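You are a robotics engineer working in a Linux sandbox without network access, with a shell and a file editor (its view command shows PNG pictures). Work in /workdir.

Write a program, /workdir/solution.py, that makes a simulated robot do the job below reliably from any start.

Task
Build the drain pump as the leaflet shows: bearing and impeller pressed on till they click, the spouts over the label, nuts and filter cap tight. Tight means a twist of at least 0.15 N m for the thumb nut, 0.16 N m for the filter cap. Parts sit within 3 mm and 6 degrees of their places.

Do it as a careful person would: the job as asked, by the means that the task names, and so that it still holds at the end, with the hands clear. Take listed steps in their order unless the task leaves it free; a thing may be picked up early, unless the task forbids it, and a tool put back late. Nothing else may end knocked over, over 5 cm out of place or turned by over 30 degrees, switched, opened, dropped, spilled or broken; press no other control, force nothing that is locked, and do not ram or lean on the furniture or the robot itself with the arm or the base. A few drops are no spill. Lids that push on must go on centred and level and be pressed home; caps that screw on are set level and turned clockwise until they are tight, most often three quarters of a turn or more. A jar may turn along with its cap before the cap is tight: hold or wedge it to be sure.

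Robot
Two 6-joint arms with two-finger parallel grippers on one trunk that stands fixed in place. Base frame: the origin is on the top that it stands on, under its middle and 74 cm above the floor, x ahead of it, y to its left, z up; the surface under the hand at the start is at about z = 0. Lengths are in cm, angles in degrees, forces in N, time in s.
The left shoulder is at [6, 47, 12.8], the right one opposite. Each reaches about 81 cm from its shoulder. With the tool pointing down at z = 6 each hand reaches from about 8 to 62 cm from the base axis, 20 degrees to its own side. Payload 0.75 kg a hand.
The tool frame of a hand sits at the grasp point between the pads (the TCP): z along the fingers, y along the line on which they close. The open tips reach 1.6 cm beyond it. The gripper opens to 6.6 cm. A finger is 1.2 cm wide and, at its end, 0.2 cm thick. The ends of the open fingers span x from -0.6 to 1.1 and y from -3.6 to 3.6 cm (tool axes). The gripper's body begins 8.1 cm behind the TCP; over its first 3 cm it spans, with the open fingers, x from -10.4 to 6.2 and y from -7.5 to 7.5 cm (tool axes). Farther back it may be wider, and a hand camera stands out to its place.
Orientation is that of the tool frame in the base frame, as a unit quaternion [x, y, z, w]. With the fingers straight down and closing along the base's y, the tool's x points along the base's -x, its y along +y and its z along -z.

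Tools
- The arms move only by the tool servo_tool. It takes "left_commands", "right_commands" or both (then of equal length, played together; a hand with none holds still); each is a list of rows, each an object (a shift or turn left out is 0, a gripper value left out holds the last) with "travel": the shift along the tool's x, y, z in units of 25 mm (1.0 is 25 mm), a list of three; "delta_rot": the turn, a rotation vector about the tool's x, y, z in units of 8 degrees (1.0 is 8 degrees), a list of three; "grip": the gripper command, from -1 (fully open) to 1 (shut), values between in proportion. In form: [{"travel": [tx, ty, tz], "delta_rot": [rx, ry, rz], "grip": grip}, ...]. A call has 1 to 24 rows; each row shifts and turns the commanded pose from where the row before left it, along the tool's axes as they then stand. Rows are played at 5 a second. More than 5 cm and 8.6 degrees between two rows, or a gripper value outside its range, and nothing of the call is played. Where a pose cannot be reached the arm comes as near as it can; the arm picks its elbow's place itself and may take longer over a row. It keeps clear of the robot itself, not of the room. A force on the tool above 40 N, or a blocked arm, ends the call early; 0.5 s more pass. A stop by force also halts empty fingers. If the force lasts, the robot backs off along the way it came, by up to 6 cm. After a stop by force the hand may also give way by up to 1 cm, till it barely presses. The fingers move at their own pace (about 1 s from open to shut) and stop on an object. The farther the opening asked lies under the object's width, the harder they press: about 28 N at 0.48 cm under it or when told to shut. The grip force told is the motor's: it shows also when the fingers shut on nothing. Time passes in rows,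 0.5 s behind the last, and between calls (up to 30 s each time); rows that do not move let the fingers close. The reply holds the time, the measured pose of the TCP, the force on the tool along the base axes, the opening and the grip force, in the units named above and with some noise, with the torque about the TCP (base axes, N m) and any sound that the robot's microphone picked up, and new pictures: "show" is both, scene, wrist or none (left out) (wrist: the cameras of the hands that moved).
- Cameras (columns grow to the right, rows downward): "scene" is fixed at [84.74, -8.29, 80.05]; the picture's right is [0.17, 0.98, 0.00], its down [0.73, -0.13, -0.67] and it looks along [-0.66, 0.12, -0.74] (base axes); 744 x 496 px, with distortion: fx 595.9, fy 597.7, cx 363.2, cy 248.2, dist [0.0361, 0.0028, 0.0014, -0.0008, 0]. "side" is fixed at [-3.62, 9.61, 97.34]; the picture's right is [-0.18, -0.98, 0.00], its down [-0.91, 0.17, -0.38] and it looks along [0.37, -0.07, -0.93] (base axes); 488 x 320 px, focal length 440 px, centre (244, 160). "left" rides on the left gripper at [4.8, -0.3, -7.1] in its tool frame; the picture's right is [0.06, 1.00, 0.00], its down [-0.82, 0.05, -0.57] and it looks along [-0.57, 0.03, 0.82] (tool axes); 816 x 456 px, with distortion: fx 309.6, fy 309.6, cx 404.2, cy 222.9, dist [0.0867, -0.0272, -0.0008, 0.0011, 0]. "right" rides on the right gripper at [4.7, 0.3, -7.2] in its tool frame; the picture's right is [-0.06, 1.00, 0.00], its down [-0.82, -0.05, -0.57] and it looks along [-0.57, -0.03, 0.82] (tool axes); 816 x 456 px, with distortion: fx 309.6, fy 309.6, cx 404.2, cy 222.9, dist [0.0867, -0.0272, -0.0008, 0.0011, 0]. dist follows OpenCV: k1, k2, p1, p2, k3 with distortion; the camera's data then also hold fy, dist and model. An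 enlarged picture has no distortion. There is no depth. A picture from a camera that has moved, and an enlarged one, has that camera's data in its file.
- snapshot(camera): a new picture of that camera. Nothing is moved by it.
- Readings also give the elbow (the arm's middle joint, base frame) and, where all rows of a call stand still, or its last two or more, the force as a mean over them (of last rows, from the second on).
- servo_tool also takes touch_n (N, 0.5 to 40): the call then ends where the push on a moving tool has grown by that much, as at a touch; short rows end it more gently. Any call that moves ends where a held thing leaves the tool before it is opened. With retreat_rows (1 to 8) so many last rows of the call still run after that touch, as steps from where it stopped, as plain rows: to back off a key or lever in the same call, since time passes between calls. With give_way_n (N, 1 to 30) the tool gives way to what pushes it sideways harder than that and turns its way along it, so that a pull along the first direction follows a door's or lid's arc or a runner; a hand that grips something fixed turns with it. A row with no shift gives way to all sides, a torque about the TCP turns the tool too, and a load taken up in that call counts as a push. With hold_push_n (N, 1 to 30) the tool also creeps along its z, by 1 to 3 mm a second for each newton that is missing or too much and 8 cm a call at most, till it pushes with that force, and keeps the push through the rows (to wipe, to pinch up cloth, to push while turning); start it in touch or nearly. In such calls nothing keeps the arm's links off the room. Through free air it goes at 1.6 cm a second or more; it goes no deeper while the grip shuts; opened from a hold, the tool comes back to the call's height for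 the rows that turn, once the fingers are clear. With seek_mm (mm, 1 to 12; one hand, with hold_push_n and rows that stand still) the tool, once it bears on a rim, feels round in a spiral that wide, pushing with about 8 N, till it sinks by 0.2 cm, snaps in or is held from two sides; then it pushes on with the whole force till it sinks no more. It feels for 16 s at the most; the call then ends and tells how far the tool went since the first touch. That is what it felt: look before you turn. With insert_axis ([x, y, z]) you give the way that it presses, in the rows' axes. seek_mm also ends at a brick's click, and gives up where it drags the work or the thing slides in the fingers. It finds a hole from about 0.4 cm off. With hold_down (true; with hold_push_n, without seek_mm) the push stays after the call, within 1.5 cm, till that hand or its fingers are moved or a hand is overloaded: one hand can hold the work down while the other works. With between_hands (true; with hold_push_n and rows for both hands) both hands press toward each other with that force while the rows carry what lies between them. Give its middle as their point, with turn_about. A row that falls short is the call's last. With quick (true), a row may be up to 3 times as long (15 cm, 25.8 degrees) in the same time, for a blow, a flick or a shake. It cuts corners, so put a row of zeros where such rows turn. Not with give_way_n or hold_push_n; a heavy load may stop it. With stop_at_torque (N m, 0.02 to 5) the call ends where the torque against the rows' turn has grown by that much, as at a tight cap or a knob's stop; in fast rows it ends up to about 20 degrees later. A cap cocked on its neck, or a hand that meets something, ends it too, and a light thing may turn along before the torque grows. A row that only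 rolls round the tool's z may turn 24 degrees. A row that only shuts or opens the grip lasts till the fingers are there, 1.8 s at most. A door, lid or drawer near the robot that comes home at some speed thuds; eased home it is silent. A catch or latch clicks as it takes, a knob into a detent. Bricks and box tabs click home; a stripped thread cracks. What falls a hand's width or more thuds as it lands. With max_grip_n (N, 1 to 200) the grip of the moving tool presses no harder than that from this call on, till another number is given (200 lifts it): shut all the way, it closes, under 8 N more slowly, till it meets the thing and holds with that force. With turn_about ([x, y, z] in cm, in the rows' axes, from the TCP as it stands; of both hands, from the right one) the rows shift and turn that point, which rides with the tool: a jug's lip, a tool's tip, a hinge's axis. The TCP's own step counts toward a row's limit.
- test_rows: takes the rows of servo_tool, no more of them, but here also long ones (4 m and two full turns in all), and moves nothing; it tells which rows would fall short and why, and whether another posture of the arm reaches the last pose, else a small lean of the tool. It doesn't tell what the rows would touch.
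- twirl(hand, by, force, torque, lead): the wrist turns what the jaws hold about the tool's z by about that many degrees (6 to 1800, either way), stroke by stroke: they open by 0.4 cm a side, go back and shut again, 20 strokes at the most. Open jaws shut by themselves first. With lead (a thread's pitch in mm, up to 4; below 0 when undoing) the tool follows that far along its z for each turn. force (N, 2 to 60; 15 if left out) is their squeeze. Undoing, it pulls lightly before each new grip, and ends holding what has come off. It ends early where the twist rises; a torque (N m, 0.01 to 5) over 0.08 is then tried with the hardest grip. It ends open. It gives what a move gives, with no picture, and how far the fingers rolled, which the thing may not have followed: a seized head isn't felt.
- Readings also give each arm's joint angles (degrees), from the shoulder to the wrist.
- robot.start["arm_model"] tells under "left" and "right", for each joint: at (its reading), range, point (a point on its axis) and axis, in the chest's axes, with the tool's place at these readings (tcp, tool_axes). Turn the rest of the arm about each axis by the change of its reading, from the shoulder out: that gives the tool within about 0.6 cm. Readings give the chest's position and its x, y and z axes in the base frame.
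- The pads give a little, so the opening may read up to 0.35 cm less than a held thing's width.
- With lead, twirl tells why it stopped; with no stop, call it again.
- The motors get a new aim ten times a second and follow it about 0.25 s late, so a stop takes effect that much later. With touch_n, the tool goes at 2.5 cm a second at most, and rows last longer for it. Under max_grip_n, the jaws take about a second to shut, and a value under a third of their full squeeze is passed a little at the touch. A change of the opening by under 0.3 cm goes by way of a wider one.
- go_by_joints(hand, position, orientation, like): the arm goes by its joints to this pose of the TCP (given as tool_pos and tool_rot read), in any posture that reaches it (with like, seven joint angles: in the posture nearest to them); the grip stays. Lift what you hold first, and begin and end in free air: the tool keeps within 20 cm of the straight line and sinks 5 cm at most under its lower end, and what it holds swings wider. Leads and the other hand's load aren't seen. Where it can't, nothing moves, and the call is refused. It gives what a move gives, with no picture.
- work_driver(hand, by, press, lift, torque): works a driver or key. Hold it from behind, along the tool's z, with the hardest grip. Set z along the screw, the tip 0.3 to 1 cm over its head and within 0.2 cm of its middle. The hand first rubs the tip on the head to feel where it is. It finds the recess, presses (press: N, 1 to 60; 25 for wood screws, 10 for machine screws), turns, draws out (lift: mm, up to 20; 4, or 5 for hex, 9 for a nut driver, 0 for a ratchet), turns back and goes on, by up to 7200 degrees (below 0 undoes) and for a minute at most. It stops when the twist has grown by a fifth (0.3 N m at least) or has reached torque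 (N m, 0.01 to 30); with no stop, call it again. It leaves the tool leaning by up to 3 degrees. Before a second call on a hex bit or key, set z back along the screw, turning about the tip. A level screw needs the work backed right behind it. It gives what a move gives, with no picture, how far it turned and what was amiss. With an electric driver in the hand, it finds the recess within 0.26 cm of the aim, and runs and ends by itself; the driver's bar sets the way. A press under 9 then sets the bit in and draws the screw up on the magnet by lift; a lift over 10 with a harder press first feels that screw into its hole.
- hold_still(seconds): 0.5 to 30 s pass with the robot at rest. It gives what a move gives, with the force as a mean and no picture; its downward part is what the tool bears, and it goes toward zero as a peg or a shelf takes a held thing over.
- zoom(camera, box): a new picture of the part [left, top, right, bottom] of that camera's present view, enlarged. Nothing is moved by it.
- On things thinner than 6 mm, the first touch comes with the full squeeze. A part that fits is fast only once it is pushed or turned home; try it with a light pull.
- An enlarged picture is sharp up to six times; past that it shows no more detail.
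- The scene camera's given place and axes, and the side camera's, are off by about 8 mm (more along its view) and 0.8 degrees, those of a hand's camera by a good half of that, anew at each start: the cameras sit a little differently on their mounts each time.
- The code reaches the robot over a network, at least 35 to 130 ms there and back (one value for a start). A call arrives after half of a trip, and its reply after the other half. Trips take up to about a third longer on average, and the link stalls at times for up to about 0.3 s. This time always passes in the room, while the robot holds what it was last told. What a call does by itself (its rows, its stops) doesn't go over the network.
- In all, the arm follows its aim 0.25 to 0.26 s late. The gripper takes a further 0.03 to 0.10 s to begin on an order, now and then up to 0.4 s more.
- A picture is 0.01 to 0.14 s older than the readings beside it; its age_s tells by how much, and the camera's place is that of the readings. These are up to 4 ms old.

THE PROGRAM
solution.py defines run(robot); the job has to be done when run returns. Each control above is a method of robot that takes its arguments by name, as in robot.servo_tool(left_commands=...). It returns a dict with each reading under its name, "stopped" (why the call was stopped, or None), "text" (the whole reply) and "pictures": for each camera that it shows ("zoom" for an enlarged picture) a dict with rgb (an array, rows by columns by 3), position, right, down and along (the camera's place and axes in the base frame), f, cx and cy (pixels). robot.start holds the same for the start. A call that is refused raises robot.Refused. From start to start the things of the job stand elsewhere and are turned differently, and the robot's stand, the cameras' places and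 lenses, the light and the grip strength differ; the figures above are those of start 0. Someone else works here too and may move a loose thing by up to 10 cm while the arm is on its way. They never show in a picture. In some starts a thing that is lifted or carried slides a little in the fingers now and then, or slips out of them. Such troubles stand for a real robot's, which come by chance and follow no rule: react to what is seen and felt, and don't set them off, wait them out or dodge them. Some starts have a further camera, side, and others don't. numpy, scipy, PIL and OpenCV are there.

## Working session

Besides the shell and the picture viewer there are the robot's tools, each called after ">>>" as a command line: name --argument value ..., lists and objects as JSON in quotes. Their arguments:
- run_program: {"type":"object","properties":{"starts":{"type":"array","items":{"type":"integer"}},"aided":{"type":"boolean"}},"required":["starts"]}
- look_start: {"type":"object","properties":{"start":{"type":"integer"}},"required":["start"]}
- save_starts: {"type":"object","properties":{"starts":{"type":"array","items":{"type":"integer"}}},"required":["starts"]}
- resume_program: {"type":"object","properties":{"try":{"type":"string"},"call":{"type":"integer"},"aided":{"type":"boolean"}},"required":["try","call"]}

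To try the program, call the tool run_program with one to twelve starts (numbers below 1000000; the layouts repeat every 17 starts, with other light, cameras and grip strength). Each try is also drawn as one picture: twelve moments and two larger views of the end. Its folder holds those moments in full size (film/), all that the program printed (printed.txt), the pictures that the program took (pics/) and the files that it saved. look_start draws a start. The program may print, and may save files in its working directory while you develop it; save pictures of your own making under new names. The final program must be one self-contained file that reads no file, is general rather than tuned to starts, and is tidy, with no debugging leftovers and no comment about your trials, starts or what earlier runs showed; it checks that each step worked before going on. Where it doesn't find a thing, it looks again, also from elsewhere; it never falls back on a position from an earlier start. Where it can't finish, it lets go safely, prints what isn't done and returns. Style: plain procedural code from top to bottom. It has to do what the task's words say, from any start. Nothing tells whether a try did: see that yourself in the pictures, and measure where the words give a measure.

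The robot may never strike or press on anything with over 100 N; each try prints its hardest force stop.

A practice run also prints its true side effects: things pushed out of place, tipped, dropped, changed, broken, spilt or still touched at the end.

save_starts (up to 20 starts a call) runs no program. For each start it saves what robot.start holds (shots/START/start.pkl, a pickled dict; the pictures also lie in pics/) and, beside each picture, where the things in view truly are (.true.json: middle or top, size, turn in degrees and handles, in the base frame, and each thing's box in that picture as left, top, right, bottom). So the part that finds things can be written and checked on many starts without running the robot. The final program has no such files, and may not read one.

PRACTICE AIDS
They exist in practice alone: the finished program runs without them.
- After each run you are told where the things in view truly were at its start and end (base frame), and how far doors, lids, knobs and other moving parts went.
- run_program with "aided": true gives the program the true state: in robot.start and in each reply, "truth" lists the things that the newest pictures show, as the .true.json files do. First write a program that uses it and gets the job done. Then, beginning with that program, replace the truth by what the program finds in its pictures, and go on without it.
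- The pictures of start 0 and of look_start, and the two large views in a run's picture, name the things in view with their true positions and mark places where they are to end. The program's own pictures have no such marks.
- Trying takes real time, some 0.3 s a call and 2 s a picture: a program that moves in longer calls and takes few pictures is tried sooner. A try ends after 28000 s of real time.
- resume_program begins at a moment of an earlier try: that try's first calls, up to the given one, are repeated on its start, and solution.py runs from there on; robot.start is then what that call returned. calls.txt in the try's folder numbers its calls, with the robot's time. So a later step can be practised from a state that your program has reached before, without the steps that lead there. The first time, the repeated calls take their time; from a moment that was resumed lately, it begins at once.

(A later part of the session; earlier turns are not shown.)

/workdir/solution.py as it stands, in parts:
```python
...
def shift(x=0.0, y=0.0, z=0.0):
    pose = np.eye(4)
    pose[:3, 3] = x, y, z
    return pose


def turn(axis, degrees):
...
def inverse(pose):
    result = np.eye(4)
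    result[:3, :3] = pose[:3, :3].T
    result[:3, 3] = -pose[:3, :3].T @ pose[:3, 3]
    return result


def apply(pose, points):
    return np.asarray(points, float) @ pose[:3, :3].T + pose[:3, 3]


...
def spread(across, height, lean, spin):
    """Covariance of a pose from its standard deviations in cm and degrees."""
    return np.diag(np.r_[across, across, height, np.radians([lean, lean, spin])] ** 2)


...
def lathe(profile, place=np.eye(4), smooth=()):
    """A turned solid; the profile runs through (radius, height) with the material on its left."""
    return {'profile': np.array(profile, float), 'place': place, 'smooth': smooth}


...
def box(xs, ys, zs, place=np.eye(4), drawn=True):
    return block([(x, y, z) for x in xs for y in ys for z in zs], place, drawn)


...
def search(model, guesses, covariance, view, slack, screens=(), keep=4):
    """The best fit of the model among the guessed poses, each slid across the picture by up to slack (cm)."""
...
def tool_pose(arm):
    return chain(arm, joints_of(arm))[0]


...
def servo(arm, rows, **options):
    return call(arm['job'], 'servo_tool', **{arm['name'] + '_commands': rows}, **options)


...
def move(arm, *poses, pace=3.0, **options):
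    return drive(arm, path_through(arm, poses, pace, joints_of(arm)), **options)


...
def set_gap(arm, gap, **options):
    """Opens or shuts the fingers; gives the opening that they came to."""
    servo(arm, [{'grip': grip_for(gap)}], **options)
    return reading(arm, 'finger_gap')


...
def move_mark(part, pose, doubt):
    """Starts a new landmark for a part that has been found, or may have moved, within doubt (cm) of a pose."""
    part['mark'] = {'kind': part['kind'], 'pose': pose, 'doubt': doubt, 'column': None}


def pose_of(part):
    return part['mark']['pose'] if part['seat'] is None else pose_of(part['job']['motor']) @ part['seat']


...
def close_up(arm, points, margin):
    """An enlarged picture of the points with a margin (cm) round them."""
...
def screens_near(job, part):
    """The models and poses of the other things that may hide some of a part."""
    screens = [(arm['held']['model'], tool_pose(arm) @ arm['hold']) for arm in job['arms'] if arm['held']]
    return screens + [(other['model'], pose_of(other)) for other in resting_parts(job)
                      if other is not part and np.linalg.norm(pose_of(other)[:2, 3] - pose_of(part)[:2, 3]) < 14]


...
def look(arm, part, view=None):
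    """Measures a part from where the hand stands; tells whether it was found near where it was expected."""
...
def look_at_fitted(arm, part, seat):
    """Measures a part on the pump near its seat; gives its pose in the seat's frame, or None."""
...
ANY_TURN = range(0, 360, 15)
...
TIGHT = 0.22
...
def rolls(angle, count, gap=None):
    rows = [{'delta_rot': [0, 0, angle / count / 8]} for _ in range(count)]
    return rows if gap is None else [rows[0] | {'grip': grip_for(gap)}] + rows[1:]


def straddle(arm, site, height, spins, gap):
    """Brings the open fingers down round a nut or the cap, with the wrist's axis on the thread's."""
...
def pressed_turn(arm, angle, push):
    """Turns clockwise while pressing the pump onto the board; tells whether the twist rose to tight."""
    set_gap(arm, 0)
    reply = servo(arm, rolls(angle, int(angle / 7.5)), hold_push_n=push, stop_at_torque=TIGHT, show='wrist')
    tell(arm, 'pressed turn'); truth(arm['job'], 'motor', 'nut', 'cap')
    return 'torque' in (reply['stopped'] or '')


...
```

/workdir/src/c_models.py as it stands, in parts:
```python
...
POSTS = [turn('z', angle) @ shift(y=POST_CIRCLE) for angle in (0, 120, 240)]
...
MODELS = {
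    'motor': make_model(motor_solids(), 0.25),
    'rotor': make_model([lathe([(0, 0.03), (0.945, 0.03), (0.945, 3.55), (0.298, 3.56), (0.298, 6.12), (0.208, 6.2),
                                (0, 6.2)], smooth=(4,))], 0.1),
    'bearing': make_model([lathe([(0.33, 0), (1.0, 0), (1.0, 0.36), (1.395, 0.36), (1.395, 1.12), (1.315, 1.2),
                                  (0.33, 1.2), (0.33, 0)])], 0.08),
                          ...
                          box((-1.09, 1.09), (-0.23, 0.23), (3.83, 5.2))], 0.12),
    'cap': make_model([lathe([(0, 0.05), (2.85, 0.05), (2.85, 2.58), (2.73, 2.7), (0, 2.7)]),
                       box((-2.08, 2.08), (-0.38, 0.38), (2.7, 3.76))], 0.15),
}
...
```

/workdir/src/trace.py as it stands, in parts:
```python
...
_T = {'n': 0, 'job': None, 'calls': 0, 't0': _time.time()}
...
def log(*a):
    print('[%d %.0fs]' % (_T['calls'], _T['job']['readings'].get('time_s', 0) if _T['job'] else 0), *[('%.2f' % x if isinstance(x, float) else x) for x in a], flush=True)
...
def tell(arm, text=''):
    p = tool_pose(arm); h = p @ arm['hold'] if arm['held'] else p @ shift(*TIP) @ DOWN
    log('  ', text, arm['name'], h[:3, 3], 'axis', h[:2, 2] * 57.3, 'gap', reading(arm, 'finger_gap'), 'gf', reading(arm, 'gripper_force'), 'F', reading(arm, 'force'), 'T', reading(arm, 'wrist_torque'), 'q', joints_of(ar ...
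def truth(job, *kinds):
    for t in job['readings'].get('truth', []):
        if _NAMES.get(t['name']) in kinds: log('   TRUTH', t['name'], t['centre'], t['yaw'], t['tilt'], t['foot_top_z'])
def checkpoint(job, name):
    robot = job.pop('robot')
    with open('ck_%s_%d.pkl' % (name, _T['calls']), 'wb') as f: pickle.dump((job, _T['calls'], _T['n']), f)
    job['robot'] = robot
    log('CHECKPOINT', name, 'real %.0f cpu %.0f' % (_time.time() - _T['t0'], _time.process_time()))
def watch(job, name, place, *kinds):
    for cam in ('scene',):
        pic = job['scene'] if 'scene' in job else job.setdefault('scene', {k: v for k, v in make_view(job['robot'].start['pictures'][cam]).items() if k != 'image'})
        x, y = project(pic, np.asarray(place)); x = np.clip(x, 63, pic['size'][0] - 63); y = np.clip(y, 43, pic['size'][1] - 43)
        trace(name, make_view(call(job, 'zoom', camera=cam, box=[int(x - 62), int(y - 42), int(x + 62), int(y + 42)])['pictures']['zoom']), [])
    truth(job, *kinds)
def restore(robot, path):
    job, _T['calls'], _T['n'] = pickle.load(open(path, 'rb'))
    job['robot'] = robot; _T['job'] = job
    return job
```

```bash
cd /workdir && cat exp/lib2.py exp/e2.py exp/e7.py exp/e6.py; cat lg.sh tv.py dev.py; ls runs
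```

```text
ANY_TURN = range(0, 360, 15)
def grip(height, depth, width, opening, turns=ANY_TURN, centre=TIP[0]):
    return dict(height=height, depth=depth, width=width, opening=opening, turns=turns, centre=centre)
GRIPS = {'motor': grip(5.1, .35, 5.4, 6.6, range(30, 360, 60)), 'rotor': grip(5.6, .4, .6, 2.5), 'bearing': grip(.8, .35, 2.75, 4.2),
         'impeller': grip(1.0, .4, 1.55, 3.2, range(45, 360, 90)), 'ring': grip(.25, .35, 6.2, 6.6), 'housing': grip(6.5, .5, 5.0, 6.6, (60, 75, 90, 105, 120, 240, 255, 270, 285, 300)),
         'nut': grip(1.0, .4, 2.14, 3.6, centre=0), 'filter': grip(4.5, .4, .46, 2.5, (0, 180)), 'cap': grip(1.7, .5, 5.7, 6.6, centre=0)}
def grasp_pose(g, spin, lean=0):
    return shift(z=g['height']) @ turn('z', spin) @ DOWN @ turn('y', lean) @ shift(-g['centre'], 0, g['depth'] - TIP[2])
def start_job(robot):
    job = {'robot': robot, 'readings': {k: v for k, v in robot.start.items() if k != 'pictures'}, 'marks': [], 'sightings': [], 'parts': [], 'heard': []}
    job['arms'] = [make_arm(job, name) for name in ('left', 'right')]
    adjust(job); _T['job'] = job
    return job
def over(place, yaw, z): return shift(place[0], place[1], z) @ turn('z', yaw) @ DOWN
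def other(arm): return [a for a in arm['job']['arms'] if a is not arm][0]
def pick(job, part):
    g = GRIPS[part['kind']]; pts = obstacles(job, part); blocks = hand_blocks(g['opening'])
    cost, k, spin = min((strain(a, pose_of(part) @ grasp_pose(g, s), blocks, pts), k, s) for k, a in enumerate(job['arms']) for s in g['turns'])
    arm = job['arms'][k]; log('PICK', part['kind'], arm['name'], spin, cost); park(other(arm))
    G = grasp_pose(g, spin)
    travel(arm, pose_of(part) @ G @ shift(z=-4), gap=g['opening']); look(arm, part)
    cost, spin = min((np.linalg.norm(step_between(tool_pose(arm), pose_of(part) @ grasp_pose(g, s))[3:]), s) for s in g['turns']); G = grasp_pose(g, spin)
    top = part['model']['points'][:, 2].max() - g['height'] + g['depth'] if part['kind'] != 'motor' else .7
    move(arm, pose_of(part) @ G @ shift(z=-min(top, 1.6) - .6), pace=1.5, rest=1); look(arm, part); truth(job, part['kind'])
    tgt = apply(pose_of(part) @ G, TIP); log(tgt, 'trim', trim(arm, TIP, tgt, 0.08))
    for i in range(3):
        z = apply(tool_pose(arm), TIP)[2]
        drive(arm, [lowered(arm, joints_of(arm), TIP, h) for h in np.linspace(z, tgt[2], 4)[1 if i == 0 else 3:]], rest=1); tell(arm, 'down')
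        if abs(apply(tool_pose(arm), TIP)[2] - tgt[2]) < .15: break
    set_gap(arm, 0); tell(arm, 'shut')
    arm['held'], arm['hold'] = part, inverse(tool_pose(arm)) @ pose_of(part)
    move(arm, shift(z=3) @ tool_pose(arm), pace=1.5, rest=2); look_at_held(arm); log('hold', step_between(inverse(G), arm['hold']) * _DEG); tell(arm, 'lifted'); truth(job, part['kind'])
    return arm
def insert(arm, site, entry, seat, spins=ANY_TURN, w=True):
    job = arm['job']; motor = job['motor']; part = arm['held']; kind = part['kind']
    pts = obstacles(job); blocks = hand_blocks(reading(arm, 'finger_gap') + .7)
    def at(z, s): return pose_of(motor) @ site @ shift(z=z) @ turn('z', s) @ inverse(arm['hold'])
    cost, spin = min((strain(arm, at(seat + .3, s), blocks, pts), s) for s in spins); log('INSERT', kind, spin, cost)
    if kind == 'nut':
        t = at(seat, spin); spin += wrapped(heading((pose_of(motor) @ site)[:3, 0]) + 35 - heading(t[:3, 1]), 180)
    travel(arm, at(entry + 1.8, spin)); move_mark(motor, pose_of(motor), .3); look(arm, motor); look_at_held(arm)
    move(arm, at(entry + .6, spin), pace=1, rest=1); tell(arm, 'hover')
    tgt = apply(pose_of(motor) @ site, (0, 0, entry)); log(tgt, 'trim', trim(arm, arm['hold'][:3, 3], tgt, .07)); tell(arm, 'trimmed'); log('miss', step_between(at(entry + .6, spin), tool_pose(arm)) * _DEG)
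    if w: watch(job, kind, tgt, 'motor', kind)
    drive(arm, [lowered(arm, joints_of(arm), arm['hold'][:3, 3], tgt[2] - d) for d in (-.2, .1, .4, .6)], rest=1); tell(arm, 'entered')
    move(arm, at(seat - .6, spin), pace=.6, rest=1, pressing=True); tell(arm, 'seated'); watch(job, kind, tgt, 'motor', kind)
    drive(arm, [joints_of(arm)], rest=1); tell(arm, 'relaxed')
    return tgt
def release(arm):
    job = arm['job']; part = arm['held']
    part['seat'] = inverse(pose_of(job['motor'])) @ tool_pose(arm) @ arm['hold']; log('seat', part['seat'][:3, 3])
    set_gap(arm, GRIPS[part['kind']]['width'] + .7); arm['held'] = None
    move(arm, shift(z=3.5) @ tool_pose(arm), pace=1.2); watch(job, part['kind'] + ' left', pose_of(part)[:3, 3], 'motor', part['kind'])
ANY_TURN = range(0, 360, 15)
def grip(height, depth, width, opening, turns=ANY_TURN, centre=TIP[0]):
    return dict(height=height, depth=depth, width=width, opening=opening, turns=turns, centre=centre)
GRIPS = {'motor': grip(5.1, .35, 5.4, 6.6, range(30, 360, 60)), 'rotor': grip(5.6, .4, .6, 2.5), 'bearing': grip(.8, .35, 2.75, 4.2),
         'impeller': grip(1.0, .4, 1.55, 3.2, range(45, 360, 90)), 'ring': grip(.25, .35, 6.2, 6.6), 'housing': grip(6.5, .5, 5.0, 6.6, (60, 75, 90, 105, 120, 240, 255, 270, 285, 300)),
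         'nut': grip(1.0, .4, 2.14, 3.6, centre=0), 'filter': grip(4.5, .4, .46, 2.5, (0, 180)), 'cap': grip(1.7, .5, 5.7, 6.6, centre=0)}
def grasp_pose(g, spin, lean=0):
    return shift(z=g['height']) @ turn('z', spin) @ DOWN @ turn('y', lean) @ shift(-g['centre'], 0, g['depth'] - TIP[2])
def start_job(robot):
    job = {'robot': robot, 'readings': {k: v for k, v in robot.start.items() if k != 'pictures'}, 'marks': [], 'sightings': [], 'parts': [], 'heard': []}
    job['arms'] = [make_arm(job, name) for name in ('left', 'right')]
    adjust(job); _T['job'] = job
    return job
def over(place, yaw, z): return shift(place[0], place[1], z) @ turn('z', yaw) @ DOWN
def other(arm): return [a for a in arm['job']['arms'] if a is not arm][0]
def pick(job, part):
    g = GRIPS[part['kind']]; pts = obstacles(job, part); blocks = hand_blocks(g['opening'])
    cost, k, spin = min((strain(a, pose_of(part) @ grasp_pose(g, s), blocks, pts), k, s) for k, a in enumerate(job['arms']) for s in g['turns'])
    arm = job['arms'][k]; log('PICK', part['kind'], arm['name'], spin, cost); park(other(arm))
    G = grasp_pose(g, spin)
    travel(arm, pose_of(part) @ G @ shift(z=-4), gap=g['opening']); look(arm, part)
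    cost, spin = min((np.linalg.norm(step_between(tool_pose(arm), pose_of(part) @ grasp_pose(g, s))[3:]), s) for s in g['turns']); G = grasp_pose(g, spin)
    top = part['model']['points'][:, 2].max() - g['height'] + g['depth'] if part['kind'] != 'motor' else .7
    move(arm, pose_of(part) @ G @ shift(z=-min(top, 1.6) - .6), pace=1.5, rest=1); look(arm, part); truth(job, part['kind'])
    tgt = apply(pose_of(part) @ G, TIP); log(tgt, 'trim', trim(arm, TIP, tgt, 0.08))
    for i in range(3):
        z = apply(tool_pose(arm), TIP)[2]
        drive(arm, [lowered(arm, joints_of(arm), TIP, h) for h in np.linspace(z, tgt[2], 4)[1 if i == 0 else 3:]], rest=1); tell(arm, 'down')
        if abs(apply(tool_pose(arm), TIP)[2] - tgt[2]) < .15: break
    set_gap(arm, 0); tell(arm, 'shut')
    arm['held'], arm['hold'] = part, inverse(tool_pose(arm)) @ pose_of(part)
    move(arm, shift(z=3) @ tool_pose(arm), pace=1.5, rest=2); look_at_held(arm); log('hold', step_between(inverse(G), arm['hold']) * _DEG); tell(arm, 'lifted'); truth(job, part['kind'])
    return arm
def insert(arm, site, entry, seat, spins=ANY_TURN, w=True):
    job = arm['job']; motor = job['motor']; part = arm['held']; kind = part['kind']
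    pts = obstacles(job); blocks = hand_blocks(reading(arm, 'finger_gap') + .7)
    def at(z, s): return pose_of(motor) @ site @ shift(z=z) @ turn('z', s) @ inverse(arm['hold'])
    cost, spin = min((strain(arm, at(seat + .3, s), blocks, pts), s) for s in spins); log('INSERT', kind, spin, cost)
    if kind == 'nut':
        t = at(seat, spin); spin += wrapped(heading((pose_of(motor) @ site)[:3, 0]) + 35 - heading(t[:3, 1]), 180)
    travel(arm, at(entry + 1.8, spin)); move_mark(motor, pose_of(motor), .3); look(arm, motor); look_at_held(arm)
    move(arm, at(entry + .6, spin), pace=1, rest=1); tell(arm, 'hover')
    tgt = apply(pose_of(motor) @ site, (0, 0, entry)); log(tgt, 'trim', trim(arm, arm['hold'][:3, 3], tgt, .07)); tell(arm, 'trimmed'); log('miss', step_between(at(entry + .6, spin), tool_pose(arm)) * _DEG)
    if w: watch(job, kind, tgt, 'motor', kind)
    drive(arm, [lowered(arm, joints_of(arm), arm['hold'][:3, 3], tgt[2] - d) for d in (-.2, .1, .4, .6)], rest=1); tell(arm, 'entered')
    move(arm, at(seat - .6, spin), pace=.6, rest=1, pressing=True); tell(arm, 'seated'); watch(job, kind, tgt, 'motor', kind)
    drive(arm, [joints_of(arm)], rest=1); tell(arm, 'relaxed')
    return tgt
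def release(arm):
    job = arm['job']; part = arm['held']
    part['seat'] = inverse(pose_of(job['motor'])) @ tool_pose(arm) @ arm['hold']; log('seat', part['seat'][:3, 3])
    set_gap(arm, GRIPS[part['kind']]['width'] + .7); arm['held'] = None
    move(arm, shift(z=3.5) @ tool_pose(arm), pace=1.2); watch(job, part['kind'] + ' left', pose_of(part)[:3, 3], 'motor', part['kind'])
def run(robot):
    job = start_job(robot); L, R = job['arms']
    for t in robot.start['truth']:
        if t['name'] in _NAMES: job['parts'].append(make_part(job, _NAMES[t['name']], truth_pose(t), 1.0))
    P = {p['kind']: p for p in job['parts']}; motor = job['motor'] = P['motor']
    for arm in (R, L):
        move(arm, shift(36, -40 * arm['sense'], 19) @ turn('y', 20) @ DOWN, rest=1); calibrate_fingers(arm); set_gap(arm, 6.6)
    far = pose_of(motor)[0, 3] > 30
    for arm in (R,) if far else (R, L):
        m = pose_of(motor)[:3, 3]; az = heading(m - arm['shoulder']); park(other(arm))
        for dy, z in ((-60, 15), (60, 15)):
            travel(arm, over(pose_of(motor)[:3, 3], az + dy, z)); look(arm, motor); log(arm['errors'] * np.r_[[1] * 6, _DEG], pose_of(motor)[:3, 3])
    if far:
        arm = pick(job, motor); watch(job, 'motor', pose_of(motor)[:3, 3] + (0, 0, 6), 'motor')
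        goal = shift(-4, -2, 1.5) @ pose_of(motor) @ turn('z', 50) @ inverse(arm['hold'])
        goal = shift(27.5, 7, 3) @ turn('z', heading(pose_of(motor)[:3, 0]) + 40) @ inverse(arm['hold'])
        move(arm, goal, pace=1.5, rest=2); tell(arm, 'carried'); look_at_held(arm); truth(job, 'motor')
        h = tool_pose(arm) @ arm['hold']
        move(arm, shift(z=0.3 - h[2, 3]) @ tool_pose(arm), pace=.5, rest=2); tell(arm, 'down'); set_gap(arm, 6.6); tell(arm, 'open'); arm['held'] = None
        move(arm, shift(z=8) @ tool_pose(arm), pace=1.2); watch(job, 'motor', h[:3, 3], 'motor')
        return
    I = shift()
    for kind, entry, seat in (('rotor', 4.59, 0.6), ('bearing', 6.8, 4.25), ('impeller', 6.8, 5.5), ('ring', 5.4, 4.59), ('housing', 6.2, 4.59)):
        arm = pick(job, P[kind]); insert(arm, I, entry, seat, [0] if kind == 'housing' else ANY_TURN, kind in ('ring', 'housing')); release(arm); checkpoint(job, kind)
    motor['model'] = HOUSED_MOTOR; job['parts'] = [p for p in job['parts'] if p['kind'] != 'housing']
    arm = pick(job, P['nut']); tgt = insert(arm, POSTS[0], 9.3, 8.8); checkpoint(job, 'nut')
    r = call(job, 'twirl', hand=arm['name'], by=70, lead=1.0); log(r['text']); tell(arm); watch(job, 'nut', tgt, 'nut', 'motor')
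def other(arm): return [a for a in arm['job']['arms'] if a is not arm][0]
def pick(job, part):
    g = GRIPS[part['kind']]; pts = obstacles(job, part); blocks = hand_blocks(g['opening'])
    cost, k, spin = min((strain(a, pose_of(part) @ grasp_pose(g, s, 0), blocks, pts), k, s) for k, a in enumerate(job['arms']) for s in g['turns'])
    arm = job['arms'][k]; log('PICK', part['kind'], arm['name'], spin, cost); park(other(arm))
    assert pick_up(arm, part, g, grasp_pose(g, spin, 0))
    return arm
def relook(arm, site):
    motor = arm['job']['motor']; m = pose_of(motor)
    view = close_up(arm, apply(m, motor['model']['points']), 1.5)
    fit = search(motor['model'], [m @ site @ turn('z', -a) @ inverse(site) for a in range(-5, 70, 5)], spread(.5, .15, .7, 4), view, 1.2)
    move_mark(motor, fit['pose'], .3); assert look(arm, motor, view)
def run(robot):
    job = restore(robot, '/workdir/runs/008_start7/ck_nut_164.pkl'); _T['calls'] = 206
    job['readings'].update({k: v for k, v in robot.start.items() if k != 'pictures'})
    L, arm = job['arms']; motor = job['motor']; nut = arm['held']
    let_go(arm); nut['seat'] = POSTS[0] @ shift(z=8.03); relook(arm, POSTS[0]); look_at_fitted(arm, nut, nut['seat'])
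    P = {p['kind']: p for p in job['parts'] if p['seat'] is None}
    for kind in ('filter', 'cap'):
        arm = pick(job, P[kind]); assert insert(arm, shift()); watch(job, kind, apply(pose_of(motor), (0, 0, 12)), kind); let_go(arm)
        P[kind]['seat'] = shift(z=HEIGHTS[kind][1]); move_mark(motor, pose_of(motor), .3); look(arm, motor); look_at_fitted(arm, P[kind], P[kind]['seat']); truth(job, kind, 'motor')
    for i in range(5):
        straddle(arm, shift(), 12.3, ANY_TURN, 6.6); tight = pressed_turn(arm, 180, 6); tell(arm); set_gap(arm, 6.6); tell(arm, 'open')
        move(arm, tool_pose(arm) @ shift(z=-3), pace=1.2); relook(arm, shift()); look_at_fitted(arm, P['cap'], P['cap']['seat'])
        if tight: break
    watch(job, kind, apply(pose_of(motor), (0, 0, 12)), kind)
def short(arm, text):
    t = nut_truth(arm['job'], tool_pose(arm)[:3, 3]); m = nut_truth(arm['job'], 0, 'pump motor')
    log(text, apply(tool_pose(arm), (0, 0, 1.6)), 'gap', reading(arm, 'finger_gap'), 'F', reading(arm, 'force'), 'Tz', reading(arm, 'wrist_torque')[2], 'roll %.1f' % joints_of(arm)[5], 'nut', t['yaw'], 'motor', m['yaw'])
def steadying_pose(arm, tips):
    job = arm['job']; motor = job['motor']
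    sweep = np.array([(r * np.cos(a), r * np.sin(a), z) for r, z in ((3, 3), (7.5, 6), (12, 9), (12, 13), (10, 17), (6, 21), (6, 26)) for a in np.radians(np.arange(0, 360, 10))]) + tips
    pts = np.vstack([obstacles(job), sweep]); pts = pts[pts[:, 2] > 1.4]; blocks = hand_blocks(0); options = []
    for spot in [(x, y, .3) for x in (-5.8, 5.8) for y in (6.2, 2.5, -1)] + [(3.6, -4.2, .3), (-3.6, -4.2, .3)]:
        place = apply(pose_of(motor), spot)
        for swing in (-30, -15, 0, 15, 30):
            for lean in (30, 40, 50):
                for rl in (0, 90, -90):
                    pose = shift(*place) @ turn('z', heading(place - arm['shoulder']) + swing) @ turn('y', -lean) @ DOWN @ turn('z', rl) @ shift(*-TIP)
                    options.append((strain(arm, shift(z=.3) @ pose, blocks, pts) + (lean / 100) ** 2, len(options), pose, spot, swing, lean, rl))
    options.sort(); print([(round(o[0], 2), *o[3:]) for o in options[:4]], sum(o[0] < 99 for o in options))
    return options[0][2]
def run(robot):
    job = restore(robot, '/workdir/runs/008_start7/ck_nut_164.pkl'); _T['calls'] = 206
    job['readings'].update({k: v for k, v in robot.start.items() if k != 'pictures'})
    L, arm = job['arms']; motor = job['motor']
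    set_gap(arm, 3.0); move(arm, shift(z=7) @ tool_pose(arm), show='wrist')
    move_mark(motor, truth_pose(nut_truth(job, 0, 'pump motor')), 1); arm['held']['seat'] = POSTS[0] @ shift(z=8.05); arm['held'] = None; look(arm, motor)
    travel(L, shift(17, 20, 25) @ turn('z', -72) @ turn('y', -55) @ DOWN); base = tool_pose(arm)
    for yaw in (108, 63, 18):
        move(arm, over(base[:3, 3], yaw, 18), rest=1)
        v = close_up(L, apply(tool_pose(arm), [(0, 0, 2), (0, 0, -22)]), 1); trace('hand', v, [(make_model([b], .4), tool_pose(arm)) for b in hand_blocks(3.0)])
    tips = apply(pose_of(motor) @ POSTS[0], (0, 0, 8.6)); pose = steadying_pose(L, tips)
    travel(L, shift(z=2) @ pose @ shift(z=-3), gap=0); move(L, shift(z=1) @ pose, pace=1, rest=1); move(L, shift(z=-.7) @ pose, pace=.5, rest=2); tell(L, 'steady')
    def at(h, x, yaw): return pose_of(motor) @ POSTS[0] @ shift(z=8.05 + h) @ turn('z', yaw) @ DOWN @ shift(-x, 0, -1.6)
    mid = min((-90, 90), key=lambda y: abs(solve_joints(arm, at(0, 0, y))[5]))
    for h, x in ((1.0, 0), (.5, 0), (.15, 0), (.5, .3)):
        move(arm, at(2.5, x, mid + 40), pace=2, rest=1); look(arm, motor)
        move(arm, at(h, x, mid + 40), pace=.7, rest=1); trim(arm, (x, 0, 1.6), apply(at(h, x, 0), (x, 0, 1.6)), .08); log('h, x', h, x, apply(at(h, x, 0), (x, 0, 1.6)))
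        rows(arm, [{'grip': 1}], show='wrist'); short(arm, 'shut')
        for i in range(6):
            r = rows(arm, [roll(5)] * 2, show='wrist' if i % 3 == 2 else 'none'); short(arm, 'turn')
        set_gap(arm, 3.0)
    move(arm, at(.6, 0, mid), pace=.7, rest=1); trim(arm, (0, 0, 1.6), apply(at(.6, 0, 0), (0, 0, 1.6)), .08); set_gap(arm, 2.7)
    for i in range(5):
        r = rows(arm, [roll(-45 / 2)] * 2 if i == 0 else [roll(-12)], show='wrist'); short(arm, 'sweep')
#!/bin/sh
# lg.sh RUN : compact log
sed 's/; the commanded pose is now the measured one//; s/ gf [0-9.]*//; s/  */ /g; s/\[ /[/g; s/ \]/]/g' runs/$1/printed.txt | cut -c1-${W:-200}
# tv.py rundir n1 n2 ... : sheet of traced views -> pics/m.png   (env C cols, S scale, RAW=1 no overlay)
import sys,pickle,os,cv2,numpy as np
from PIL import Image,ImageDraw
def traces(d):
    out={}
    with open(d+'/trace.pkl','rb') as f:
        while True:
            try: t=pickle.load(f)
            except Exception: return out
            out[t['n']]=t
if __name__=='__main__':
    ims=[]
    for a in sys.argv[1:]:
        if not a.isdigit(): T=traces(a if '/' in a else 'runs/'+a); continue
        t=T[int(a)]; im=np.ascontiguousarray((255*(cv2.imdecode(t['jpg'],1)/255.)**float(os.environ.get('G',.6))).astype('uint8'))
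        for k,P in enumerate(t['pts'] if not os.environ.get('RAW') else []):
            for x,y in P: cv2.circle(im,(int(round(x*8)),int(round(y*8))),8,[(255,0,255),(0,255,255),(255,255,0),(255,80,0)][k%4],-1,cv2.LINE_AA,3)
        im=Image.fromarray(im)
        if 'tool' in t['view']: im=im.rotate(180)
        sc=float(os.environ.get('S',.6)); im=im.resize((int(im.width*sc),int(im.height*sc)),Image.LANCZOS)
        ImageDraw.Draw(im).text((3,3),t['text'],fill=(255,255,0),font_size=13); ims.append(im)
    cols=min(len(ims),int(os.environ.get('C',3))); w=max(i.width for i in ims);h=max(i.height for i in ims)
    M=Image.new('RGB',(w*cols,h*((len(ims)+cols-1)//cols)))
    for k,i in enumerate(ims): M.paste(i,(w*(k%cols),h*(k//cols)))
    M.save('pics/m.png')
import pickle,sys,time,glob,os,json
from PIL import Image, ImageDraw
for _f in ['src/a_head.py','src/b_geom.py','src/c_models.py','src/d_fit.py','pmodels.py']: exec(open(_f).read())
np.set_printoptions(precision=2,suppress=True,linewidth=200)
NAMES={'pump motor':'motor','magnet rotor':'rotor','brass bearing':'bearing','impeller':'impeller','seal ring':'ring','pump housing':'housing','thumb nut':'nut','fluff filter':'filter','filter cap':'cap'}
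def truth_pose(t):
    n=NAMES[t['name']]; off={'motor':-1.1,'housing':0.1}.get(n,0)
    return shift(t['centre'][0],t['centre'][1],t['foot_top_z'][0] if t['tilt']<2 else t['centre'][2]-t['size'][2]/2)@turn('z',t['yaw'])@shift(y=off)
def overlay(view,items,text='',gamma=0.65,screens=()):
    im=np.ascontiguousarray((255*(np.clip(view['image'],0,255)/255)**gamma).astype('uint8'))
    for k,(m,p) in enumerate(items):
        pts,tg=visible_edges(m,p,view,[*view['screens'],*screens,*[it for j,it in enumerate(items) if j!=k and it[0] is not m]])
        for x,y in project(view,apply(p,pts)): cv2.circle(im,(int(round(x*8)),int(round(y*8))),7,[(255,0,255),(0,255,255),(255,255,0),(255,80,0)][k%4],-1,cv2.LINE_AA,3)
    im=Image.fromarray(im)
    ImageDraw.Draw(im).text((3,3),text,fill=(255,255,0),font_size=16)
    return im
def sheet(ims,out,cols=2,sc=1):
    ims=[i.resize((int(i.width*sc),int(i.height*sc)),Image.LANCZOS) for i in ims]
    w=max(i.width for i in ims);h=max(i.height for i in ims)
    M=Image.new('RGB',(w*cols,h*((len(ims)+cols-1)//cols)))
    for k,i in enumerate(ims): M.paste(i,(w*(k%cols),h*(k//cols)))
    M.save(out)
002_start0
003_start0
003_start3
004_start24
004_start7
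005_start0
005_start15
005_start7
005_start8
006_start0
007_start12
007_start7
008_start7
009_start7
010_start7
011_start7
012_start7
```

```bash
cd /workdir && ./lg.sh 012 | tail -70; tail -5 runs/012*/calls.txt
```

```text
260 422.4 s servo_tool
261 424.4 s servo_tool
262 438.7 s servo_tool
263 440.3 s servo_tool
264 440.4 s zoomsed: can't read runs/012/printed.txt: No such file or directory
```

```bash
cd /workdir && ./lg.sh 012_start7 | tail -80
```

```text
[209 336s] #055 motor s=0.82 n=562 [24.88 -2.92 0.83] tilt 0.3 d [-0. 0. -0. -0.01 0. -0.01]
[210 336s] #056 fitted nut s=0.80 n=295 [24.28 -8.5 8.89] tilt 0.3 d [-0.02 -0.01 -0.03 -0.09 0.17 0.]
[210 336s] PICK filter left 0 0.57
[213 344s] #057 filter s=0.65 n=326 [29.52 30.89 0.8] tilt 1.6 d [0.22 0.09 -0.1 -2.54 -0.07 -178.69]
[215 347s] down [29.53 30.88 5.] left [29.51 30.85 5.05] axis [0.25 0.02] gap 2.46 F [-0.2, -0.9, 3.3] T [0.04, 0.04, -0.01] q [34. -4.1 127.6 0.2 56.8 40.]
[215 347s] TRUTH fluff filter [29.3, 30.8, 3.5] 5.00 0 [0.9, 6.1]
[216 348s] shut left [29.54 30.88 5.] axis [0.13 0.02] gap 0.38 F [0.9, -0.7, 4.8] T [0.1, 0.05, -0.09] q [33.9 -4.1 127.6 0.1 56.6 40.1]
[218 349s] #058 held filter s=0.56 n=264 [29.51 30.92 3.72] tilt 1.9 d [0. -0.02 -0.18 -0.62 1.69 -0.22]
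[220 354s] #059 motor s=0.68 n=367 [25.03 -3. 0.86] tilt 0.4 d [0.11 -0.06 -0.03 -0.35 0.08 0.27]
[221 354s] #060 held filter s=0.50 n=278 [25. -2.95 14.74] tilt 2.5 d [-0. 0.04 0.09 1.46 0.07 0.84]
[225 359s] trimmed 0.05 [25.02 -2.94 13.05] left [24.96 -2.94 14.07] axis [0.12 0.34] gap 0.38 F [-3.4, 6.2, -4.8] T [0.02, 0.02, -0.1] q [69. 37.7 39. 0.6 99.9 -12.5]
[226 361s] entered -0.26 left [25.03 -2.92 12.79] axis [-0.51 0.85] gap 0.38 F [4.2, -9.8, 10.2] T [0.15, 0.12, 0.05] q [69.1 35.6 45.2 0.2 95.1 -12.8]
[227 365s] ! servo_tool stopped in row 3 (left hand): it sank and bears again, or is held from two sides ['the left tool went since the first touch: [0.02, -0.03, -3.16]']
[227 365s] sought -3.43 left [25.01 -2.92 9.61] axis [-0.44 0.77] gap 0.38 F [-1.0, -0.2, 0.7] T [0.08, -0.01, 0.03] q [69.1 34.8 52.8 0.3 88.5 -12.9]
[228 367s] seated 0.50 left [25.06 -3.02 9.5] axis [-0.83 1.72] gap 0.38 F [1.4, -5.9, 7.4] T [0.42, 0.08, 0.09] q [69.1 33.8 54.7 0.2 86.5 -12.9]
[230 368s] #061 filter
[230 368s] TRUTH fluff filter [24.7, -3.0, 12.0] -82.00 3 [9.3, 14.8]
[233 370s] #062 motor s=0.71 n=403 [24.99 -2.91 0.83] tilt 0.4 d [-0.02 0.06 -0.07 -0.21 0.14 -0.08]
[234 370s] #063 fitted filter s=0.66 n=189 [25.19 -2.92 8.74] tilt 1.3 d [0.18 -0.06 -0.25 -0.49 -1.31 104.21]
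[234 370s] TRUTH pump motor [24.5, -4.2, 5.6] 173.00 0 [0.9, 10.2]
[234 370s] TRUTH fluff filter [24.7, -3.1, 11.5] -82.00 0 [8.9, 14.1]
[234 370s] PICK cap right 300 0.50
[237 378s] #064 cap s=0.68 n=422 [18.35 -35.71 1.12] tilt 0.3 d [0.25 0.09 0.22 0.02 0.31 0.4]
[240 382s] trimmed 0.06 [18.37 -35.71 4.88] right [18.52 -35.53 5.5] axis [0.27 -0.15] gap 6.58 F [-3.1, -1.0, -3.1] T [0.04, -0.09, 0.02] q [42.3 -27.6 147.8 0.3 59.9 -7.5]
[241 384s] down [18.35 -35.71 2.42] right [18.55 -35.69 2.53] axis [-0.14 -0.14] gap 6.58 F [1.6, 0.5, 3.9] T [-0.1, 0.04, 0.07] q [42.1 -23.4 151.7 0. 51.5 -7.2]
[241 384s] TRUTH filter cap [18.1, -35.8, 2.9] 109.00 0 [0.9, 4.8]
[242 386s] shut right [18.57 -35.67 2.5] axis [-0.09 -0.24] gap 5.71 F [-0.1, 0.7, 6.3] T [-0.02, 0.06, 0.0] q [42. -23.3 151.7 0.1 51.4 -7.4]
[244 387s] #065 held cap s=0.59 n=409 [18.29 -35.9 4.13] tilt 0.2 d [-0.04 -0.03 -0.03 -0.21 -0.41 -0.18]
[246 392s] #066 motor s=0.77 n=225 [25. -2.88 0.79] tilt 0.5 d [0. -0.01 -0.1 -0.36 0.11 -0.03]
[247 392s] #067 held cap s=0.50 n=408 [24.73 -2.66 15.06] tilt 0.5 d [-0.01 -0. 0. -0.02 0.18 0.01]
[250 396s] trimmed 0.08 [25.02 -2.85 13.04] right [24.98 -2.92 13.28] axis [-0.11 0.57] gap 5.71 F [3.2, 7.6, 3.0] T [-0.16, -0.01, -0.01] q [66.8 26.2 65.4 -0.2 88.5 -2.1]
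[251 398s] entered -0.22 right [24.93 -2.92 12.82] axis [-0.17 0.25] gap 5.71 F [2.0, 5.4, 11.4] T [-0.39, -0.04, -0.07] q [66.8 25.9 66.8 -0.1 87.1 -2.2]
[252 415s] ! servo_tool None ['the right tool went since the first touch: [-0.01, -0.12, -0.06]']
[252 415s] sought -0.28 right [24.94 -2.96 12.75] axis [0.41 -1.16] gap 5.71 F [-7.6, -5.3, 8.3] T [-0.21, -0.12, 0.1] q [66.3 24.9 68.6 1. 85.3 -4.1]
[254 417s] #068 motor s=0.76 n=250 [25.2 -3. 0.87] tilt 0.4 d [0.19 -0.12 -0.02 -0.24 0.07 2.69]
[255 417s] #069 held cap s=0.52 n=407 [25.22 -3. 12.84] tilt 0.1 d [0.03 0.03 0.07 1.79 -1.23 -0.83]
[260 422s] trimmed 0.03 [25.23 -2.97 13.05] right [25.25 -2.99 13.56] axis [-0.2 0.39] gap 5.68 F [1.9, 6.3, -9.4] T [0.04, -0.1, -0.11] q [66.4 28. 62. 0.1 92. -6.4]
[261 424s] entered -0.19 right [25.24 -2.68 12.84] axis [-0.47 -1.12] gap 5.71 F [5.8, 15.2, 0.5] T [-0.22, -0.05, 0.11] q [66.4 27.3 64.6 0.5 88.7 -5.7]
[262 439s] ! servo_tool None ['the right tool went since the first touch: [-1.51, 0.42, 0.0]']
[262 439s] sought -0.20 right [23.74 -2.22 12.83] axis [-0.46 -1.82] gap 5.71 F [4.0, 9.6, 4.9] T [-0.1, 0.01, 0.07] q [68. 26.3 66.2 0.8 87.4 -2.6]
[264 440s] #070 motor s=0.33 n=247 [25.14 -3.61 1.01] tilt 1.8 d [-0.08 -0.62 0.11 -1.04 1.35 5.88]
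Traceback (most recent call last):
 File "solution.py", line 1141, in run
 arm = pick(job, P[kind]); assert insert(arm, shift()); watch(job, kind, apply(pose_of(motor), (0, 0, 12)), kind); let_go(arm)
 ~~~~~~^^^^^^^^^^^^^^
AssertionError
```

View /workdir/start0/pics/000_scene.png

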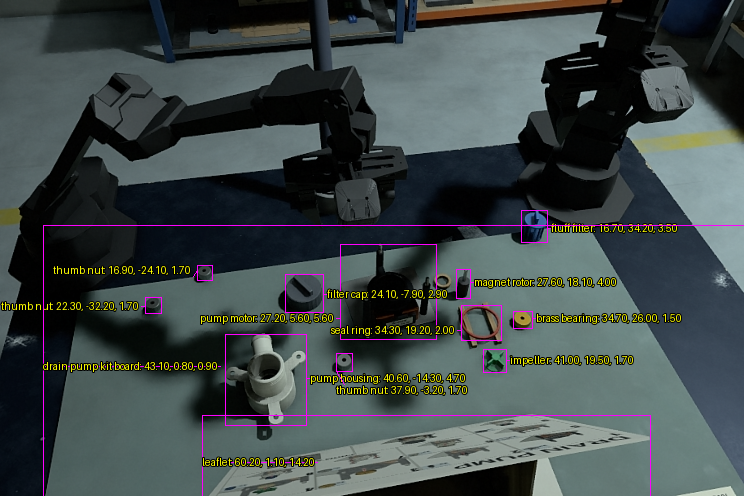

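```bash
cd /workdir && python - <<'E'
import re
s=open('src/c_models.py').read()
s=s.replace("lathe([(0, 0.05), (2.85, 0.05), (2.85, 2.58), (2.73, 2.7), (0, 2.7)])","lathe([(0, 0.05), (2.895, 0.05), (2.895, 2.68), (2.775, 2.8), (0, 2.8)])").replace("box((-2.08, 2.08), (-0.38, 0.38), (2.7, 3.76))","box((-2.115, 2.115), (-0.385, 0.385), (2.8, 3.88))")
open('src/c_models.py','w').write(s)
E
cat > exp/e8.py <<'E'
def relook(arm, site):
    motor = arm['job']['motor']; m = pose_of(motor)
    view = close_up(arm, apply(m, motor['model']['points']), 1.5)
    fit = search(motor['model'], [m @ site @ turn('z', -a) @ inverse(site) for a in range(-5, 70, 5)], spread(.5, .15, .7, 4), view, 1.2, screens_near(arm['job'], motor))
    move_mark(motor, fit['pose'], .3); log('relook', look(arm, motor, view))
def run(robot):
    job = restore(robot, '/workdir/runs/008_start7/ck_nut_164.pkl'); _T['calls'] = 251
    job['readings'].update({k: v for k, v in robot.start.items() if k != 'pictures'}); job['heard'] = []
    L, arm = job['arms']; motor = job['motor']; nut = arm['held']; nut['seat'] = POSTS[0] @ shift(z=8.03)
    P = {p['kind']: p for p in job['parts'] if p['seat'] is None}
    P['filter']['seat'] = shift(z=8); cap = P['cap']; cap['model'] = MODELS['cap']; cap['seat'] = shift(z=11.9); arm['held'] = None
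    move_mark(motor, shift(25, -2.88, .85) @ turn('z', 173), .3)
    truth(job, 'motor', 'cap')
    # first turn while still holding
    r = servo(arm, rolls(60, 8), hold_push_n=6, stop_at_torque=TIGHT, turn_about=[.3, 0, 0], show='both'); tell(arm, 'first'); truth(job, 'motor', 'cap')
    arm['lag'] = np.zeros(6)
    set_gap(arm, 6.6); move(arm, tool_pose(arm) @ shift(z=-4), pace=1.2); relook(arm, shift()); look_at_fitted(arm, cap, cap['seat']); truth(job, 'motor', 'cap')
    checkpoint(job, 'cap')
    for i in range(6):
        straddle(arm, shift(), 12.8, ANY_TURN, 6.6); tight = pressed_turn(arm, 120, 8); tell(arm); set_gap(arm, 6.6); tell(arm, 'open')
        arm['lag'] = np.zeros(6)
        move(arm, tool_pose(arm) @ shift(z=-4), pace=1.2); relook(arm, shift()); look_at_fitted(arm, cap, shift(z=11)); truth(job, 'motor', 'cap')
        if tight: break
    watch(job, 'cap', apply(pose_of(motor), (0, 0, 12)), 'cap'); checkpoint(job, 'cap')
E
cat src/[a-i]_*.py src/trace.py exp/e8.py > solution.py
```

```text
(no output)
```

>>> resume_program --try "012_start7" --call 251 --aided true

```text
start 7: the program ran to its end; ended at 508 s after 57 calls; force stops 0; side effects: none; picture: runs/013_start7/film.png
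truly, at the start (base frame, cm): pump motor middle [23.8, -3.5, 5.6], turned -166.0 degrees; magnet rotor middle [24.9, -22.1, 4.0], turned -50.0 degrees; seal ring middle [34.1, 14.8, 2.0], turned -91.0 degrees; pump housing middle [37.4, -24.3, 4.7], turned -91.0 degrees; fluff filter middle [29.3, 30.8, 3.5], turned 5.0 degrees; brass bearing middle [25.8, 23.4, 1.5], turned 54.0 degrees; impeller middle [18.1, 24.1, 1.7], turned 129.0 degrees; thumb nut middle [26.8, -42.6, 1.7], turned -94.0 degrees; thumb nut middle [40.6, 3.8, 1.7], turned -9.0 degrees; thumb nut middle [36.1, -15.0, 1.7], turned -113.0 degrees; filter cap middle [18.1, -35.8, 2.9], turned 109.0 degrees; drain pump kit board middle [42.3, -3.8, 0.9], turned -91.0 degrees; leaflet middle [59.4, -4.1, 14.2], turned -91.0 degrees
truly, at the end (base frame, cm): pump motor middle [24.4, -4.0, 5.6], turned 172.0 degrees; pump housing middle [24.6, -2.8, 9.3], turned 172.0 degrees; fluff filter middle [24.6, -2.8, 11.5], turned -84.0 degrees; thumb nut middle [26.8, -42.6, 1.7], turned -94.0 degrees; thumb nut middle [40.6, 3.8, 1.7], turned -9.0 degrees; thumb nut middle [23.7, -8.4, 9.7], turned -153.0 degrees; filter cap middle [24.6, -2.8, 14.0], turned 71.0 degrees; drain pump kit board middle [42.3, -3.8, 0.9], turned -91.0 degrees; leaflet middle [59.4, -4.1, 14.2], turned -91.0 degrees
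00 0 [0.9, 10.2]
[293 486s]    TRUTH thumb nut [26.8, -42.6, 1.7] -94.00 0 [0.9, 2.5]
[293 486s]    TRUTH thumb nut [40.6, 3.8, 1.7] -9.00 0 [0.9, 2.5]
[293 486s]    TRUTH thumb nut [23.7, -8.5, 9.7] -153.00 0 [8.9, 10.5]
[293 486s]    TRUTH filter cap [24.5, -2.9, 14.1] -169.00 0 [12.2, 16.1]
[293 486s]     right [24.54 -2.79 13.48] axis [-0.43 -1.47] gap 5.57 gf 29.40 F [1.2, 4.4, 13.4] T [-1.09, 0.06, 0.12] q [66.8 23.9 71.5  0.2 83.1 72.9]
[294 486s]    open right [24.51 -2.73 12.79] axis [-0.08 -1.14] gap 6.61 gf 0.00 F [-0.5, 2.6, 2.8] T [0.06, 0.04, 0.07] q [66.8 24.5 71.8  0.4 82.6 73.5]
[296 488s]  #065 motor s=0.72 n=338 [24.83 -2.84  0.84] tilt 0.2 d [ 0.   -0.   -0.   -0.01  0.   -0.01]
[296 488s] relook True
[297 488s]  #066 fitted cap s=0.63 n=417 [24.84 -2.83 12.06] tilt 0.1 d [ 0.01 -0.01  0.17  0.05  0.1  18.13]
[297 488s]    TRUTH pump motor [24.3, -4.1, 5.6] 172.00 0 [0.9, 10.2]
[297 488s]    TRUTH filter cap [24.5, -3.0, 14.1] -170.00 0 [12.2, 16.1]
[301 498s]    straddle [24.95 -3.1  13.69] right [25.01 -3.23 13.6 ] axis [0.15 0.19] gap 6.61 gf 0.00 F [-3.3, -7.0, -3.9] T [0.11, 0.0, 0.12] q [ 66.8  25.1  69.3   0.1  85.9 -46.2]
[303 503s]    pressed turn right [24.52 -2.67 13.48] axis [-0.77 -1.12] gap 5.60 gf 28.90 F [-2.3, -2.7, 7.2] T [-0.7, 0.13, 0.09] q [67.1 24.2 70.9 -0.3 83.6 73.9]
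[303 503s]    TRUTH pump motor [24.4, -4.0, 5.6] 172.00 0 [0.9, 10.2]
[303 503s]    TRUTH thumb nut [26.8, -42.6, 1.7] -94.00 0 [0.9, 2.5]
[303 503s]    TRUTH thumb nut [40.6, 3.8, 1.7] -9.00 0 [0.9, 2.5]
[303 503s]    TRUTH thumb nut [23.7, -8.4, 9.7] -153.00 0 [8.9, 10.5]
[303 503s]    TRUTH filter cap [24.6, -2.8, 14.0] 71.00 0 [12.1, 16.0]
[303 503s]     right [24.52 -2.67 13.48] axis [-0.77 -1.12] gap 5.60 gf 28.90 F [-2.3, -2.7, 7.2] T [-0.7, 0.13, 0.09] q [67.1 24.2 70.9 -0.3 83.6 73.9]
[304 504s]    open right [24.79 -2.64 13.1 ] axis [-0.76 -0.89] gap 6.61 gf 0.10 F [0.8, 1.1, 3.9] T [-0.11, 0.07, 0.11] q [66.9 24.8 70.8 -0.4 83.4 74.2]
[306 506s]  #067 motor s=0.72 n=341 [24.89 -2.7   0.84] tilt 0.2 d [ 0.   -0.   -0.   -0.01 -0.   -0.  ]
[306 506s] relook True
[307 506s]  #068 fitted cap s=0.60 n=417 [24.89 -2.7  11.97] tilt 0.1 d [-0.01 -0.01  0.08  0.22 -0.02 77.29]
[307 506s]    TRUTH pump motor [24.4, -4.0, 5.6] 172.00 0 [0.9, 10.2]
[307 506s]    TRUTH filter cap [24.6, -2.8, 14.0] 71.00 0 [12.1, 16.0]
[308 506s]  #069 cap
[308 506s]    TRUTH filter cap [24.6, -2.8, 14.0] 71.00 0 [12.1, 16.0]
[308 506s] CHECKPOINT cap real 369 cpu 16
```

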